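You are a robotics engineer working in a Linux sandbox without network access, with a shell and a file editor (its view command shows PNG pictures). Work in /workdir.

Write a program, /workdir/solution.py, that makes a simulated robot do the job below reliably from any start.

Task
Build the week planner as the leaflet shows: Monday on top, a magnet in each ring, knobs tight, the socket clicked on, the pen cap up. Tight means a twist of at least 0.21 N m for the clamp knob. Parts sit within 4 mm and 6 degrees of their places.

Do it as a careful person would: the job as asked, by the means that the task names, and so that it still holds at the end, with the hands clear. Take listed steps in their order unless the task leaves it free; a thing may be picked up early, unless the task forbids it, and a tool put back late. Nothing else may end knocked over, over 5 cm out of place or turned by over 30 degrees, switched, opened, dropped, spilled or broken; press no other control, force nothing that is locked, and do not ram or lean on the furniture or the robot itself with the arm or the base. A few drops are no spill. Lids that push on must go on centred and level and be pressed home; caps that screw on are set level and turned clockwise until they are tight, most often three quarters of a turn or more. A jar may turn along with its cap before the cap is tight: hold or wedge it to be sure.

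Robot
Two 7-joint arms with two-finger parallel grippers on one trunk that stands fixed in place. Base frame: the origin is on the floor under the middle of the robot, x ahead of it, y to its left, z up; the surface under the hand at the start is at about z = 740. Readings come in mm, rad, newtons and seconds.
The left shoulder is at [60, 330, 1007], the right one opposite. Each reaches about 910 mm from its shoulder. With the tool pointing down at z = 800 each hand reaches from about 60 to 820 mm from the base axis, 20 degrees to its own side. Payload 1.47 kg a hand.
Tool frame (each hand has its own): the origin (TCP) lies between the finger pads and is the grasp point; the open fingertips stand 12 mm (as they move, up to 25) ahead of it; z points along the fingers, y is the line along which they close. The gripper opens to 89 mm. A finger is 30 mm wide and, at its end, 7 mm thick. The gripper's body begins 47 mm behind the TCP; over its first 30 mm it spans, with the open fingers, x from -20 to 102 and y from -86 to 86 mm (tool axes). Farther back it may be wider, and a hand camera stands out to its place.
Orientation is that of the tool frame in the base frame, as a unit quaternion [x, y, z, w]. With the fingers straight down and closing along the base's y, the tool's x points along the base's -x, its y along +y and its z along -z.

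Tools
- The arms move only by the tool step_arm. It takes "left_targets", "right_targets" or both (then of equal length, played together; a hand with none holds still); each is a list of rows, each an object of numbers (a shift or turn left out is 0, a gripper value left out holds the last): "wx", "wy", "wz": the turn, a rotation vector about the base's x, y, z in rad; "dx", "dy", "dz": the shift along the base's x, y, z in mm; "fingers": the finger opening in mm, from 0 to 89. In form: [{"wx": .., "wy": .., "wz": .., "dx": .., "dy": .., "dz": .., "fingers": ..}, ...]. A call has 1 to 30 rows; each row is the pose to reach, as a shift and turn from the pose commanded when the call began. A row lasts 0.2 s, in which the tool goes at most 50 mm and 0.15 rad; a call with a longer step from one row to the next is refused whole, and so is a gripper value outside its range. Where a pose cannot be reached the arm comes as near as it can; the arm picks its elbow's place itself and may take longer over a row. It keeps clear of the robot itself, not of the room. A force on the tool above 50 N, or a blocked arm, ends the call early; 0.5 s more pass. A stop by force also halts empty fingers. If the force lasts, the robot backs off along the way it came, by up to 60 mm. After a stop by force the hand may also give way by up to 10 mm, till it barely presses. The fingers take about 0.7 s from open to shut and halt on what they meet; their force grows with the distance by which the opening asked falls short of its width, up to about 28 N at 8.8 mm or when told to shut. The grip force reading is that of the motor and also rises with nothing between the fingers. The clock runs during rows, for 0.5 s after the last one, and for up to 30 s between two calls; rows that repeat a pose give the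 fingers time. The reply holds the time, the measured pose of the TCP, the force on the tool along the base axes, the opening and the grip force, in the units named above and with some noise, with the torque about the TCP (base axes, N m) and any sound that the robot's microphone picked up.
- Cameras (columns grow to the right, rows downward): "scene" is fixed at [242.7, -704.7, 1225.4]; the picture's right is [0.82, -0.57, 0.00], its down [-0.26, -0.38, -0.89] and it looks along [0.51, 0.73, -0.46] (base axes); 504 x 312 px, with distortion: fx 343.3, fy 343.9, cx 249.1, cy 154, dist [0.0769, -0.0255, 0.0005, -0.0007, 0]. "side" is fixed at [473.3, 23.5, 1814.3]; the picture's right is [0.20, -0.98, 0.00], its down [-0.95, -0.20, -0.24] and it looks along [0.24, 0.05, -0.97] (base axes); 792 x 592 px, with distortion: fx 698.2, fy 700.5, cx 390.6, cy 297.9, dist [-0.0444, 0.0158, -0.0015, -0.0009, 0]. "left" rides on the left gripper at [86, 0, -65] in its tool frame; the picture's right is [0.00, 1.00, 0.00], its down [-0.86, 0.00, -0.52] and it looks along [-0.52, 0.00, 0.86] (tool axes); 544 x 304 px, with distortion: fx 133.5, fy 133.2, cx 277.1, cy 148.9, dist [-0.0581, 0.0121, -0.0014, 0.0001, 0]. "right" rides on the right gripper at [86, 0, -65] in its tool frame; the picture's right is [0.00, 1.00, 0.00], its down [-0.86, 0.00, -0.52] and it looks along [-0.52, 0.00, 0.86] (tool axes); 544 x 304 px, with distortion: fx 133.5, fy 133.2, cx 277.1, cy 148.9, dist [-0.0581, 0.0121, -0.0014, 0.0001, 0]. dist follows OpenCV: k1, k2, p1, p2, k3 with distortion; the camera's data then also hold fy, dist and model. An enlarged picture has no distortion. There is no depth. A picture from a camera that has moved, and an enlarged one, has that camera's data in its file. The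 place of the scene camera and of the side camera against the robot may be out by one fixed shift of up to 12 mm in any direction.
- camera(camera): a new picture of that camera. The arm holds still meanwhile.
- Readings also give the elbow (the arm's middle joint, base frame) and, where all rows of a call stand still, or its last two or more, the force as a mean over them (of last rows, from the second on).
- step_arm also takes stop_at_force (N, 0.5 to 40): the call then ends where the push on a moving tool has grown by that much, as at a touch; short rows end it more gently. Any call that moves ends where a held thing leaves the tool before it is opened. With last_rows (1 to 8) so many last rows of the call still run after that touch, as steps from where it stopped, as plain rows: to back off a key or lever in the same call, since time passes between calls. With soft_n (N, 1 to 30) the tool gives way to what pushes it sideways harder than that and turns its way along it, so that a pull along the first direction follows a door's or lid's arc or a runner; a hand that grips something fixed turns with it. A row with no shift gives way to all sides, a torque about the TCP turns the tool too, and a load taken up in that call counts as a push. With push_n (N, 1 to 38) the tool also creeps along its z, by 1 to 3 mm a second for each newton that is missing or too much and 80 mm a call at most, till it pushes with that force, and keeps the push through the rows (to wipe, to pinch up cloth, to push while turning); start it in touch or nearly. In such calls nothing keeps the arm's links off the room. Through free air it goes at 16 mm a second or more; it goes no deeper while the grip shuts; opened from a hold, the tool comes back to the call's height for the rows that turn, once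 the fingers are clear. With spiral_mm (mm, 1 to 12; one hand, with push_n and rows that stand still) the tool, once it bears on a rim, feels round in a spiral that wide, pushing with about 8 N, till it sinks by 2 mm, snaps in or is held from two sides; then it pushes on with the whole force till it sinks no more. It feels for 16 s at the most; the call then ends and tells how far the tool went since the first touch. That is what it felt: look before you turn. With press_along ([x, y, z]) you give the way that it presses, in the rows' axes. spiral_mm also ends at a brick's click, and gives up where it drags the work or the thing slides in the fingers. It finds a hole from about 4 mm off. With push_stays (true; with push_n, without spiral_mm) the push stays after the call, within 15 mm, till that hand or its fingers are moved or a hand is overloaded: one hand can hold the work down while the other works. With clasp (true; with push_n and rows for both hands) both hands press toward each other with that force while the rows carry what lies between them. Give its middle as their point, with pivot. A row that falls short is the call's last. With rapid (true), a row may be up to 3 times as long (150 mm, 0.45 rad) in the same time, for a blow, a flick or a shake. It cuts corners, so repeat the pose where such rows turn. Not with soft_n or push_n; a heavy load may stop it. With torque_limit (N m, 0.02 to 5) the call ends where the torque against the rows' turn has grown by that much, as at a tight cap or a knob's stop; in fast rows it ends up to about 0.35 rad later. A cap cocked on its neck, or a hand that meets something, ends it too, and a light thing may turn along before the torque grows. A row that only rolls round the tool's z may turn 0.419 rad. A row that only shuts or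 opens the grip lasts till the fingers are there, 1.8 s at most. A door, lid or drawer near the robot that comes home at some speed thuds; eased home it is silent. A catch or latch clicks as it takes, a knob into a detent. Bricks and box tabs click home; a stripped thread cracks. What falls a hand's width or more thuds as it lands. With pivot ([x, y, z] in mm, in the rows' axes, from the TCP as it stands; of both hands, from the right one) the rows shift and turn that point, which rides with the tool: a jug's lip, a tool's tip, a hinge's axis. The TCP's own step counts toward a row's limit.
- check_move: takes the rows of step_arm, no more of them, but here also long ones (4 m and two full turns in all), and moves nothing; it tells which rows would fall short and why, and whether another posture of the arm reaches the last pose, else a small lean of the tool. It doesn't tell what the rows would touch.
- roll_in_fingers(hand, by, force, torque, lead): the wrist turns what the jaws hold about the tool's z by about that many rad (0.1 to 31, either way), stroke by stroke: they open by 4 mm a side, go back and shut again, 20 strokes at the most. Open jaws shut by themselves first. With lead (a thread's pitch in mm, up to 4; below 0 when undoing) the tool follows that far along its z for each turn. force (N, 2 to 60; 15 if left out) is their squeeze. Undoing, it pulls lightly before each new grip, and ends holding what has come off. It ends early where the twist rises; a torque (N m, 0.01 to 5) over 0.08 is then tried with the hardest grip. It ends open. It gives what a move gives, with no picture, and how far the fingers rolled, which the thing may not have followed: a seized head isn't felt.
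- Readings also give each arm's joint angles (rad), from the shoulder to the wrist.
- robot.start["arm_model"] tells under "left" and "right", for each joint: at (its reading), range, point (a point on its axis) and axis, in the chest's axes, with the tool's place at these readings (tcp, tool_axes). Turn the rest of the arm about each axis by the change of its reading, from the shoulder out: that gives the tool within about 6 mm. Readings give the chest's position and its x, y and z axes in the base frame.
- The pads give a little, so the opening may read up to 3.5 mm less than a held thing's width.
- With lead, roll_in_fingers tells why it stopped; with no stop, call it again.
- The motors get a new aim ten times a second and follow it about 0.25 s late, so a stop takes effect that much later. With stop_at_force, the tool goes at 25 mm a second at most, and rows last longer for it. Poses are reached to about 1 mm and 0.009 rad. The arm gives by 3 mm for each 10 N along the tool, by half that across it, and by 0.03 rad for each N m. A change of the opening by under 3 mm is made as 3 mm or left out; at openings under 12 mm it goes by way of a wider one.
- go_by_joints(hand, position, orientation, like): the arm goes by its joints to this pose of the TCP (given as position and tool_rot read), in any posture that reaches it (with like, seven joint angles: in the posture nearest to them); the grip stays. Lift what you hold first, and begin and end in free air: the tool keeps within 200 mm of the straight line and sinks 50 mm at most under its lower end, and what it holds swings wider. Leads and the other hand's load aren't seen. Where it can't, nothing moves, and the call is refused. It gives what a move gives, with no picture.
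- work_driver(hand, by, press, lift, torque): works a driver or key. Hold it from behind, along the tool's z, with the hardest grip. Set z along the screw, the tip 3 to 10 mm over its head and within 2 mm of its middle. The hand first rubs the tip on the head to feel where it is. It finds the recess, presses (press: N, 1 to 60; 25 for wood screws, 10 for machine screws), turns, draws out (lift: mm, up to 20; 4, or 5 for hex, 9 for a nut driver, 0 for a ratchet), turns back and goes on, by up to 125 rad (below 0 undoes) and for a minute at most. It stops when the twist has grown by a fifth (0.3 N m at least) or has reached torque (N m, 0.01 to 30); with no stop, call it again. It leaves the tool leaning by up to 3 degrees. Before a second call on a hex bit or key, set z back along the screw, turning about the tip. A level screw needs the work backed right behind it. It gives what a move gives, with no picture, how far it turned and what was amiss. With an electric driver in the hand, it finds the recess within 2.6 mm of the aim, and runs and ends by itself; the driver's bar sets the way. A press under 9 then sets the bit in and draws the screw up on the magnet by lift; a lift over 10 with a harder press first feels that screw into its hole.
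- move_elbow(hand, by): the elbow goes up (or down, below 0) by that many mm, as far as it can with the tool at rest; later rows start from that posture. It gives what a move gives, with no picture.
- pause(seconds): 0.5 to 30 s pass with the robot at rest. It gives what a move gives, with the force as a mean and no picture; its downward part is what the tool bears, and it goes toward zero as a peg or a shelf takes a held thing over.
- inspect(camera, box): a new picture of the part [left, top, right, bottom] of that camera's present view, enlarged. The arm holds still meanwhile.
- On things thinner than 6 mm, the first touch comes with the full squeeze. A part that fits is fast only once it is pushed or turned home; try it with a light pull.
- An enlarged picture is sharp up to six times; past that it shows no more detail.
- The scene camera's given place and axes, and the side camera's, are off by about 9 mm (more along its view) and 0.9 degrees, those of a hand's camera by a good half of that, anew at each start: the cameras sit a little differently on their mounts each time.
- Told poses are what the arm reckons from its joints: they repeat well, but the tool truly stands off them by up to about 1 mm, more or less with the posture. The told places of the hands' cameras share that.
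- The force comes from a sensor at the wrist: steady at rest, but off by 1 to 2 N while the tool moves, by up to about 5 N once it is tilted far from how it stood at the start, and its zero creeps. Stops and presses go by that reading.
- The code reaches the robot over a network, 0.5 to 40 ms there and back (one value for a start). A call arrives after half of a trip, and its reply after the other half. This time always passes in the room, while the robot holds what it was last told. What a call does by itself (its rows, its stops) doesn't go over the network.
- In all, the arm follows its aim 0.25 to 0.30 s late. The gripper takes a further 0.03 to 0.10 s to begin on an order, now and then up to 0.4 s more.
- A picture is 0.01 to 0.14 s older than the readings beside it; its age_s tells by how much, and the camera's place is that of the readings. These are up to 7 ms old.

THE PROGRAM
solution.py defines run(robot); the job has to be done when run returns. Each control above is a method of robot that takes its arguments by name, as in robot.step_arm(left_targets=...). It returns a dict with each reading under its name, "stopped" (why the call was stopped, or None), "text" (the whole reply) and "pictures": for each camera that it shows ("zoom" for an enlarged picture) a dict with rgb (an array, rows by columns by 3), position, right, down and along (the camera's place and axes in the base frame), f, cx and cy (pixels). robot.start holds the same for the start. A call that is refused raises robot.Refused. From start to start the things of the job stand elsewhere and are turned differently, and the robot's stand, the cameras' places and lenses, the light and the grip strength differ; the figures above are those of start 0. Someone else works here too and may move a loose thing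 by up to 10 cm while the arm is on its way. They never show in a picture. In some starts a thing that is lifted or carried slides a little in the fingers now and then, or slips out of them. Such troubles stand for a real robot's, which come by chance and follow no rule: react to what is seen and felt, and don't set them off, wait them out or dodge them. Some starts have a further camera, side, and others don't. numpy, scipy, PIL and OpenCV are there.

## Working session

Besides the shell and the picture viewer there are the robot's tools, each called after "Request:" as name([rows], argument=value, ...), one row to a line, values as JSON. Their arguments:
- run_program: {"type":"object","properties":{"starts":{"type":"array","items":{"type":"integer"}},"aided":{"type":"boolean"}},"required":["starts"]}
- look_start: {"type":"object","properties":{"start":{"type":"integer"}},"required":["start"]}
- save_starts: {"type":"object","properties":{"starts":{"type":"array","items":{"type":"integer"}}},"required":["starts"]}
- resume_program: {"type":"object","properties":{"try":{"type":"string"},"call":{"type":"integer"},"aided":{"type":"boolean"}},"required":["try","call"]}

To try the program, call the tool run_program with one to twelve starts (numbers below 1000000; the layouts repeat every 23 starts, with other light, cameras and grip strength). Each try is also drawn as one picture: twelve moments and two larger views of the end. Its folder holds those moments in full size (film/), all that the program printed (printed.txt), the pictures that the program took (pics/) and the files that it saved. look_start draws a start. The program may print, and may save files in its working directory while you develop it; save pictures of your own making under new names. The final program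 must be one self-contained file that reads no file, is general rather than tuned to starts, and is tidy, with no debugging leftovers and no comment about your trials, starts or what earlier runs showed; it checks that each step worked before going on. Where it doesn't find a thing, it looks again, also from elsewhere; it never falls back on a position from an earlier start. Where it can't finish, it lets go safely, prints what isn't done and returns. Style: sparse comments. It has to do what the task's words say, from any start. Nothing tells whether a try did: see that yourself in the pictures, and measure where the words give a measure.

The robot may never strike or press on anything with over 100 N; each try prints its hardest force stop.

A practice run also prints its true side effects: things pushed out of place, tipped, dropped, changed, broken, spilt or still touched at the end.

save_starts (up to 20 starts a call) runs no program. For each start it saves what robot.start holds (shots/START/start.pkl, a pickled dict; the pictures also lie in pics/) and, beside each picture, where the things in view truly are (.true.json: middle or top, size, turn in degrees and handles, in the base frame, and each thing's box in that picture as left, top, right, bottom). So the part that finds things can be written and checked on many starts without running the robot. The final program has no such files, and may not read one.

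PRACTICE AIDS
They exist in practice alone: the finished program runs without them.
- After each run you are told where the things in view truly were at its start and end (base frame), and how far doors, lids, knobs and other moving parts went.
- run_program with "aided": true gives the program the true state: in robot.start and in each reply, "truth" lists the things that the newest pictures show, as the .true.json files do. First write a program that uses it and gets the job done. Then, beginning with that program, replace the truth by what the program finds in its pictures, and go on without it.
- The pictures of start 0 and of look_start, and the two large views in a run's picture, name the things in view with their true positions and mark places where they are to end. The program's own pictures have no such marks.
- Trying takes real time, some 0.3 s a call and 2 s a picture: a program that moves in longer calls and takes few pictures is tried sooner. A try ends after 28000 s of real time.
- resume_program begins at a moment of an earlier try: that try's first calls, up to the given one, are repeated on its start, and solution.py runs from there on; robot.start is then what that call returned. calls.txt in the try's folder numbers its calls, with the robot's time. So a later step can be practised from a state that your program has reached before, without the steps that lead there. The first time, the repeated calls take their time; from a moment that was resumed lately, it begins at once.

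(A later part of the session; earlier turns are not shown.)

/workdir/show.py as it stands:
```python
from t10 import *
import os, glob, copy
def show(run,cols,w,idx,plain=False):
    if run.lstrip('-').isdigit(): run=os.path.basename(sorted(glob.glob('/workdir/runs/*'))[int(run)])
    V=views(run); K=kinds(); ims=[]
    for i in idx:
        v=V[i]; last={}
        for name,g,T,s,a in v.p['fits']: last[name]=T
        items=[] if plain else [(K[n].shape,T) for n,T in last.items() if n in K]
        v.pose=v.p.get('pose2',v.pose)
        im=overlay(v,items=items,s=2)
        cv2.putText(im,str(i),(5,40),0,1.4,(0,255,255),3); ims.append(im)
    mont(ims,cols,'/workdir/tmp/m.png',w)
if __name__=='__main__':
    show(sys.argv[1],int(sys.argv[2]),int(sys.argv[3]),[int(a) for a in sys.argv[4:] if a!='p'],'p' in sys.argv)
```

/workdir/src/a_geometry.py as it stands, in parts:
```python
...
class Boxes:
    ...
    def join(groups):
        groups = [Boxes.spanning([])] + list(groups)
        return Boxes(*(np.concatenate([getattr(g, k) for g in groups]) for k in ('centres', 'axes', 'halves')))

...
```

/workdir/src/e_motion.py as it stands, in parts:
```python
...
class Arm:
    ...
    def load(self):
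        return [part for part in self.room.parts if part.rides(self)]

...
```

```bash
cd /workdir && cat > tmp/t27.py <<'E'
import pickle,cv2,numpy as np,re,sys,glob
R=sorted(glob.glob('runs/*'))[-1]
L=pickle.load(open(R+'/log.pkl','rb'))
def im(i): return np.log(cv2.GaussianBlur(cv2.imdecode(np.frombuffer(L[i]['rgb'],np.uint8),1).astype(np.float32).sum(2),(0,0),1.2)+9)
def loc(I,J,x0,x1,y0,y1,r=22):
    x0,x1,y0,y1=[int(v*.544) for v in (x0,x1,y0,y1)]; G=lambda A: cv2.Sobel(A,-1,1,0)
    d=cv2.matchTemplate(G(I)[y0:y1,x0-r:x1+r],G(J)[y0:y1,x0:x1],cv2.TM_CCOEFF_NORMED)[0]; k=d[1:-1].argmax()+1
    return k-r+(d[k-1]-d[k+1])/(2*(d[k-1]-2*d[k]+d[k+1]))
J=im(1)
for l in open(R+'/dev.txt'):
    if 'TRIAL (' in l:
        h,w=l.split('|'); w=w.split(); a=int(w[0]); I=[im(i) for i in range(a,a+len(w)+1)]
        print(' '.join(h.split()[2:])); print('  hand            ',*['%4.1f'%float(x.split(':')[0]) for x in w[1:]],w[-1].split(':')[1])
        for n,b,s in (('strip',(400,480,200,330),3.5),('post ',(600,640,250,450),4.4))[1:]: print('  ',n,*['%4.1f'%(-loc(i,J,*b)/s) for i in I])
    elif 'TROUBLE' in l or 'CRASH' in l: print(l[:300])
E
python3 tmp/t27.py; python3 show.py -1 2 1000 0 1 p
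```

```text
(35, 6, 1.2, 0, 0, 0) -0.0 true[-3.1 -0.3 0.9] y-90 t90
  hand              5.7  4.7  4.9  3.3  2.5  1.8  1.2  0.3 -0.1 1.2
   post  -2.7 -0.0 -2.3  1.3  0.0 -1.5  2.6 -2.2 -2.8 -1.4  1.6
(35, 6, 1.2, 0, 0, 0) 0.0 true[-3.6 -0.2 0.8] y-90 t90
  hand              5.5  5.5  4.0  3.2  3.3  2.1  1.1  0.1 1.2
   post   2.2 -4.7  2.3  0.9  0.4  0.5  2.2 -1.9  0.2 -0.3
(60, 10, 1.2, 0, 0, 0) 0.01 true[-2.9 -0.1 0.5] y-90 t90
  hand              9.5  9.6  7.9  7.0  7.1  5.7  4.7  4.9  3.5  2.3  1.5  1.4  0.6 -0.2 1.3
   post  -2.0 -3.8 -2.6 -4.5 -2.2 -2.6 -4.6 -1.4 -5.3  0.9 -4.0  1.7 -2.3 -0.6  1.6 -2.2
(35, 6, 3.5, 0, 0, 0) -0.0 true[-3.2 -0.1 -0.9] y-90 t90
  hand              6.0  5.1  3.4  3.6  2.5  1.3  1.3  0.6 -0.2 -0.6 -0.8 -1.5 3.6
   post   0.0 -0.3 -3.0  0.2  0.4  0.9  1.6  3.6  3.3  3.3 -1.0 -0.3  0.1 -5.0
(35, 6, 1.2, 0, 0, 0) -0.02 true[-2.9 0.3 0.4] y-90 t90
  hand              5.7  5.0  3.6  3.8  2.9  1.6  1.3  0.6  0.0 -0.9 1.7
   post   4.9 -1.1 -1.0  1.5 -4.2 -0.4  1.6 -3.5 -2.5  1.3 -3.7  0.2
(35, 6, 1.2, 0, 0, 2) 0.01 true[-3.2 -0.1 0.7] y-90 t90
  hand              5.5  4.6  4.8  3.4  2.3  1.0  1.1  0.6 -0.3 1.7
   post   0.7 -2.4 -3.7 -3.2 -2.3 -1.9 -3.7 -2.7 -3.1  0.3  0.1
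(35, 6, 1.2, 0, 0, -2) -0.0 true[-3.2 -0.4 -1.2] y-90 t90
  hand              5.6  4.9  5.0  3.2  2.4  0.8  1.1  0.4 -0.3 1.2
   post  -0.7 -0.1 -0.4 -1.4  1.7  2.0  0.9 -0.7 -0.9 -1.7 -0.9
(35, 6, 1.2, 2, 0, 0) 0.01 true[-3.2 0.3 0.4] y-89 t88
  hand              5.6  4.6  4.4  3.4  2.4  1.8  1.0  0.4 -0.5 -0.7 -1.1 2.5
   post  -2.9 -3.8 -2.9  0.4 -1.7 -2.4  1.4 -4.8 -3.5 -4.1  0.9  1.4  1.1
(35, 6, 1.2, 2, 0, 0) -0.0 true[-3.7 -0.2 0.7] y-89 t88
  hand              6.1  5.0  4.1  3.6  2.9  1.9  0.5  0.6  0.0 1.2
   post  -3.8 -1.8 -0.1 -0.9  0.9 -4.5 -4.3 -2.5  2.8 -3.0 -0.4
(35, 6, 1.2, -2, 0, 0) 0.0 true[-3.6 0.7 0.4] y-91 t92
  hand              5.7  5.7  4.1  3.2  2.5  2.0  1.3  0.4 -0.2 -0.6 1.6
   post   1.4 -3.1 -1.1 -1.0 -3.7 -1.7  0.3 -4.7 -0.2  1.4  1.2 -3.2
(35, 6, 1.2, -2, 0, 0) -0.0 true[-3.1 -0.5 0.4] y-91 t92
  hand              5.3  5.3  4.5  3.1  2.3  2.3  1.2  0.6 -0.4 1.3
   post   0.6 -4.1 -1.6 -4.5  1.3 -4.4 -1.1 -1.8  0.4 -2.4 -2.1
(35, 6, 1.2, 0, 2, 0) 0.01 true[-3.4 -0.9 0.8] y-88 t90
  hand              5.8  4.8  3.5  3.7  2.7  1.3  1.3  0.7 1.2
   post  -3.5 -3.3  0.1  0.5 -4.3 -3.0 -0.7 -1.4 -2.1 -1.6
(35, 6, 1.2, 0, 2, 0) 0.0 true[-3.2 -0.8 0.5] y-89 t90
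  hand              5.3  5.3  3.9  3.1  3.1  1.3  0.9  0.9  0.1 1.2
   post  -2.3 -3.9  1.2 -0.0  2.0 -4.3 -0.8  3.2 -2.9  1.9  1.0
(35, 6, 1.2, 0, -2, 0) -0.0 true[-2.7 -0.9 0.9] y-92 t90
  hand              5.6  4.8  4.9  3.3  2.4  2.4  1.1  0.4 -0.3 -1.0 2.2
   post  -3.6 -3.7 -3.7  1.2 -4.2 -1.6 -3.7 -2.0 -4.9 -0.0 -2.5 -1.0
(35, 6, 1.2, 0, -2, 0) -0.01 true[-2.9 -0.8 0.6] y-92 t90
  hand              5.9  5.0  3.5  3.6  2.7  1.3  1.4  0.3 -0.6 -1.0 1.5
   post  -0.1 -4.2 -2.2 -1.1 -3.7 -3.7 -5.6 -1.3  0.4 -1.7 -0.7 -2.1
```

```bash
cd /workdir && wc -l src/*.py && ls
```

```text
   198 src/a_geometry.py
   160 src/b_arm.py
   200 src/c_vision.py
   232 src/d_kit.py
   346 src/e_motion.py
   133 src/f_survey.py
   145 src/g_plan.py
   500 src/h_handling.py
   241 src/i_job.py
  2155 total
bak
build.sh
cfg.json
cfg.py
core0.py
core1.py
d2.sh
dev.py
dims.py
dry.py
dry_hooks.py
ed.py
ev.sh
fitbase.py
fitbase2.py
fitfinger.py
kin.py
last.sh
layouts.pkl
lib.py
mk.sh
mklay.py
mont.py
p2.sh
pics
pics.py
probes
runs
shots
show.py
slides.py
solution.py
sq
src
start0
t1.py
t10.py
t11.py
t12.py
t13.py
t14.py
t15.py
t16.py
t2.py
t20.py
t21.py
t22.py
t23.py
t24.py
t25.py
t3.py
t4.py
t5.py
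t6.py
t7.py
t8.py
t9.py
tmp
```

```bash
cd /workdir && cat src/i_job.py
```

```text
# ---------------------------------------------------------------- the job

KNOB_TORQUE, MAGNET_PRESS, SOCKET_PRESS = 0.3, 3.0, 40.0
SIDES = (('right', 1), ('left', -1))


class Job(Handler):
    def __init__(self, robot):
        super().__init__(Room(robot))
        self.base, self.rail = Part('base', base_kind()), Part('head rail', rail_kind())
        self.posts = self.several('post', post_kind(), 2)
        self.strips = [Part(f'{day} strip', strip_kind(colour)) for day, colour in DAYS.items()]
        self.knobs, self.magnets = self.several('knob', knob_kind(), 2), self.several('magnet', magnet_kind(), 5)
        self.eraser, self.socket = Part('eraser', eraser_kind()), Part('socket', socket_kind())
        self.pen = Part('pen', pen_kind())
        self.rings = {}
        self.room.parts = [self.base, self.rail, *self.posts, *self.strips, self.pen, self.socket, *self.magnets,
                           self.eraser, *self.knobs]

    @staticmethod
    def several(name, kind, count):
        return [Part(name, kind) for _ in range(count)]

    def place_base(self):
        """Draws the base near and squares it, so that both hands reach all of the finished planner."""
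        base = self.base
        small = [*self.magnets, *self.knobs, self.socket, self.eraser]
        fixed = Boxes.join([self.room.boxes([base, *small]), self.room.fixtures['rack'], self.room.fixtures['leaflet']])
        zone = Boxes.spanning([(-140, 140), (-66, 60), (0, 40)])

        def in_the_way(T):
            return [part for part in small if part.pose is not None and zone.at(T).clearance(part.boxes) < 10]

        def cost(T):
            squeeze = 30 - base.shape.boxes.at(T).clearance(fixed)
            stretch = max(np.hypot(T[0, 3] - 40, abs(T[1, 3]) + 210) - 644, 0)
            return len(in_the_way(T)) + abs(T[0, 3] - 624) / 30 + abs(T[1, 3]) / 80 + (squeeze / 12) ** 2 + stretch

        goal = min((frame((x, y, TABLE), about(Z, -90)) for x in range(616, 641, 8) for y in range(-20, 130, 8)), key=cost)
        self.reserved = Boxes.spanning([(-150, 150), (-75, 200), (0, 40)]).at(goal)
        for part in in_the_way(goal):
            self.move_aside(part)
        spot = Spot([goal], 35 * Z)
        if not Planner(self.room, base).direct(self.here(base), spot):
            ways = [(base.centre[0] - 690) * np.array([-1, slope, 0]) for slope in (0, -0.2, 0.2, -0.4, 0.4)]
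            way = max(ways, key=lambda way: min(base.boxes.at(frame(s * way)).clearance(fixed, 20) for s in (0.3, 0.6, 1)))
            self.reserved = Boxes.join([self.reserved, zone.at(base.pose)])
            for part in in_the_way(shifted(base.pose, way)):
                self.move_aside(part)
            self.rake(way)
        self.set_down(base, self.bring(base, spot))

    def rake(self, way):
        """Drags the base nearer with the fingertips hooked behind its ridge."""
        base, opening = self.base, 60
        for pitch, arm in itertools.product((30, 40, 50), self.room.arms):
            R, behind = tool_axes(90, pitch), 45 + 13 * np.tan(np.radians(pitch))
            hook = frame((0, behind, RIDGE_TOP - 13) - R @ (-16, 0, fingertip(opening)), R)
            tool, obstacles = base.pose @ hook, arm.obstacles()
            poses = [shifted(tool, 50 * Z), tool, shifted(tool, way)]
            if gripper_boxes(opening).at(tool).clearance(obstacles) > 2 and len(arm.postures(poses, obstacles)[1]):
                self.make_way(arm.other, base.centre)
                arm.travel(poses[0], poses[1:], opening=opening)
                self.look_at(arm, base)
                if not arm.line(base.pose @ hook, 5, stop_at_force=6):
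                    arm.shift(way, 8, stop_at_force=20)
                arm.shift(5 * base.pose[:3, 1])
                arm.shift(50 * Z)
                base.put(shifted(base.pose, way))
                return self.survey()
        raise Trouble('the base is out of reach')

    def site(self, x, y, z, R=np.eye(3)):
        return self.base.pose @ frame((x, y, z), R)

    def fit_in(self, part, goal, depth, **options):
        if part.is_at(goal, 3):
            return part.put(part.pose, self.base)
        berth = self.insert(part, goal, depth, **options)
        self.let_go(part, berth, self.base)
        self.confirm(berth.arm.other, part)

    def stand_post(self, side):
        goal = self.site(side * HOLE_X, RIDGE_Y, POST_FOOT, about(Z, 90 + 90 * side))
        self.fit_in(self.nearest(self.posts, goal[:3, 3]), goal, RIDGE_TOP - POST_FOOT)

    def slide_strip(self, level):
        height = RIDGE_TOP + level * STRIP_HEIGHT
        self.fit_in(self.strips[level], self.site(0, RIDGE_Y, height), POST_FOOT + POST_BODY - height)

    def lay_rail(self):
        self.fit_in(self.rail, self.site(0, RIDGE_Y, POST_FOOT + POST_BODY), POST_LENGTH - POST_BODY)

    def screw_knob(self, side):
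        """Sets a knob on its stud, centres the fingers on it and turns it till it is tight."""
        goal = self.site(side * STUD_X, RIDGE_Y, RAIL_TOP)
        knob, depth = self.nearest(self.knobs, goal[:3, 3]), POST_FOOT + POST_LENGTH - RAIL_TOP
        berth = self.insert(knob, goal, depth, lambda hold: hold.tool[2, 2] < -0.999, slack=depth - 3.5)
        arm = berth.arm
        self.park(arm.other)
        knob.put(knob.pose, self.base)
        arm.grip(berth.opening)
        axis = Sighting(knob.kind, knob.pose, [self.view_of(arm, knob)], (1.5, 1.5, 0.3, 0.3, 0.3, 0)).pose[:2, 3]
        knob.put(berth.pose, self.base)
        for _ in range(9):
            centred = frame((*axis, goal[2, 3] + 5 + fingertip(30)), tool_axes(heading(arm.aim[:3, 0]), 0))
            arm.line(centred, 5, stop_at_force=8)
            reply = self.room.call('roll_in_fingers', hand=arm.hand, by=8.5, torque=KNOB_TORQUE, lead=1.25)['text']
            arm.aim = arm.pose
            if 'rose to the torque' in reply or 'shut on nothing' in reply:
                break
        self.let_go(knob, berth, self.base)
        if 'shut on nothing' in reply:
            knob.put(None)
            raise Trouble('the knob has fallen off')
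        if 'rose to the torque' not in reply:
            raise DeadEnd('the knob does not get tight')
        self.confirm(arm, knob)

    def nearest(self, parts, point):
        loose = [part for part in parts if part.pose is not None and not part.rides(self.base)]
        if not loose:
            raise Trouble(f'no {parts[0].name} is to be seen')
        return min(loose, key=lambda part: np.linalg.norm(part.centre - point))

    def find_rings(self):
        """Looks at the planner from the front for where the rings are printed."""
        arm, faces = self.room.left, [placed(strip.pose, strip.kind.inner[:20]) for strip in self.strips]
        self.make_way(arm.other, self.base.centre)
        self.watch(arm, np.vstack(faces), self.base.pose[:3, 1], self.strips)
        view = self.view_on_site(arm, None, np.vstack([grown(strip, strip.pose, 15) for strip in self.strips]))
        places = np.arange(-85, 85, 0.5)
        centres = np.array([[(x, -3, STRIP_HEIGHT / 2 + z) for x in places] for z in np.arange(-2, 2.1, 0.5)])
        for level, strip in enumerate(self.strips):
            def light(radius):
                points = placed(strip.pose, circle(radius, 0)[:, [0, 2, 1]] + centres.reshape(-1, 1, 3))
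                return sample(view.image, view.project(points)).sum(2)

            contrast = np.percentile(np.minimum(light(10), light(14)) / light(12), 35, axis=1)
            contrast = contrast.reshape(centres.shape[:2]).max(0) - 1
            x = places[contrast.argmax()]
            if contrast.max() < 0.02 + contrast[np.abs(places - x) > 4].max():
                raise Trouble(f'the ring on the {strip.name} is not to be seen')
            self.rings[level] = frame((x, -3, STRIP_HEIGHT / 2), about(X, 90))
        for level, strip in enumerate(self.strips):
            strip.shape.loop(placed(self.rings[level], circle(12, 0)), -Y).done()

    def stick_magnet(self, level):
        """Presses a magnet on its ring; the fingertips bear on its foot, so that it cannot sag as they part."""
        ring = self.strips[level].pose @ self.rings[level]
        magnet, out, around = self.nearest(self.magnets, ring[:3, 3]), ring[:3, 2], placed(ring, circle(70, 0))
        spot = Spot([ring @ spin for spin in magnet.kind.spins[6::12]], 35 * out, lambda hold: hold.tool[2, 2] < -0.95)
        berth = self.bring(magnet, spot)
        arm = berth.arm
        self.view_on_site(arm, magnet, around, 0.35)
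        arm.line(shifted(berth.pose @ inverse(magnet.offset), 8 * out), 8, stop_at_force=3)
        arm.creep(-out, MAGNET_PRESS, 19)
        magnet.put(berth.pose, self.base)
        for opening in (18.5, 23, berth.opening):
            arm.grip(opening)
        views = [self.view_on_site(arm, magnet, around, 0)]
        sighting = Sighting(magnet.kind, ring, views, (4, 4, 0.7, 0.5, 0.5, 0), ring[:3, :3])
        arm.line(backed(arm.aim), 20)

    def stow_eraser(self):
        self.fit_in(self.eraser, self.site(*POCKET, POCKET_FLOOR), PLATE_TOP - POCKET_FLOOR)

    def fit_socket(self):
        socket, goal, snaps = self.socket, self.site(*SOCKET_STUD, PLATE_TOP), self.room.snaps
        if not socket.is_at(goal, 8):
            berth = self.insert(socket, goal, 8, slack=7.3)
            if self.room.snaps == snaps and (socket.pose - goal)[2, 3] < 2:
                berth.arm.shift(berth.spot.lift, 8)
                socket.regrip(socket.pose @ socket.kind.lookalikes[1])
                raise Trouble('the socket is upside down')
            self.let_go(socket, berth, self.base)
        self.confirm(self.click_socket(), socket)

    def click_socket(self):
        """Presses the socket home with a fingertip on either side of its rim; tells which arm did."""
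        top, opening, snaps = self.site(*SOCKET_STUD, SOCKET_TOP), 15, self.room.snaps
        for pitch, roll, arm in itertools.product((15, 25, 35), (0, 180), self.room.arms[::-1]):
            R = tool_axes(90, pitch) @ about(Z, roll)
            edge = np.array([16 if roll else -16, 0, fingertip(opening)])
            tool, obstacles = top @ frame(-R @ edge, R), arm.obstacles([self.socket])
            poses = [backed(shifted(tool, 15 * Z), 40), shifted(tool, 15 * Z), shifted(tool, -10 * Z)]
            if gripper_boxes(opening).at(tool).clearance(obstacles) > 8 and len(arm.postures(poses, obstacles)[1]):
                break
        else:
            raise DeadEnd('no hand can press on the socket')
        self.make_way(arm.other, top[:3, 3])
        arm.travel(poses[0], poses[1:], opening=opening)
        arm.line(poses[1], 10)
        rest = arm.weigh()[0]
        arm.line(tool, 3, stop_at_force=4)
        for _ in range(45):
            force, height = arm.wrench[0] - rest, (arm.pose - tool)[2, 3]
            home = self.room.snaps > snaps or force[2] > SOCKET_PRESS and height < 1.5
            if home or force[2] > SOCKET_PRESS or height < -5:
                break
            arm.shift(np.r_[0.15 * force[:2], -1.5])
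        arm.line(poses[1], 5)
        arm.line(poses[0])
        arm.grip(60)
        if height < -5:
            self.socket.put(None)
        if not home:
            raise Trouble('the socket has not clicked on')
        return arm

    def stand_pen(self):
        self.fit_in(self.pen, self.site(*SOCKET_STUD, PEN_FLOOR), SOCKET_TOP - PEN_FLOOR)

    def steps(self):
        yield 'finding the parts', self.start
        yield 'placing the base', self.place_base
        yield from ((f'the {name} post', self.stand_post, side) for name, side in SIDES)
        yield from ((f'the {day} strip', self.slide_strip, level) for level, day in enumerate(DAYS))
        yield 'the head rail', self.lay_rail
        yield from ((f'the {name} knob', self.screw_knob, side) for name, side in SIDES)
        yield 'finding the rings', self.find_rings
        yield from ((f'the {day} magnet', self.stick_magnet, level) for level, day in reversed(list(enumerate(DAYS))))
        yield 'the eraser', self.stow_eraser
        yield 'the socket', self.fit_socket
        yield 'the pen', self.stand_pen


def run(robot):
    job = Job(robot)
    steps = list(job.steps())
    try:
        while steps:
            job.attempt(*steps[0][1:])
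            steps.pop(0)
        print('The week planner is built.')
    except (Trouble, DeadEnd) as reason:
        print(f'Stopped, as {reason}. Not done: ' + ', '.join(name for name, *_ in steps) + '.')
    finally:
        job.stand_clear()
```

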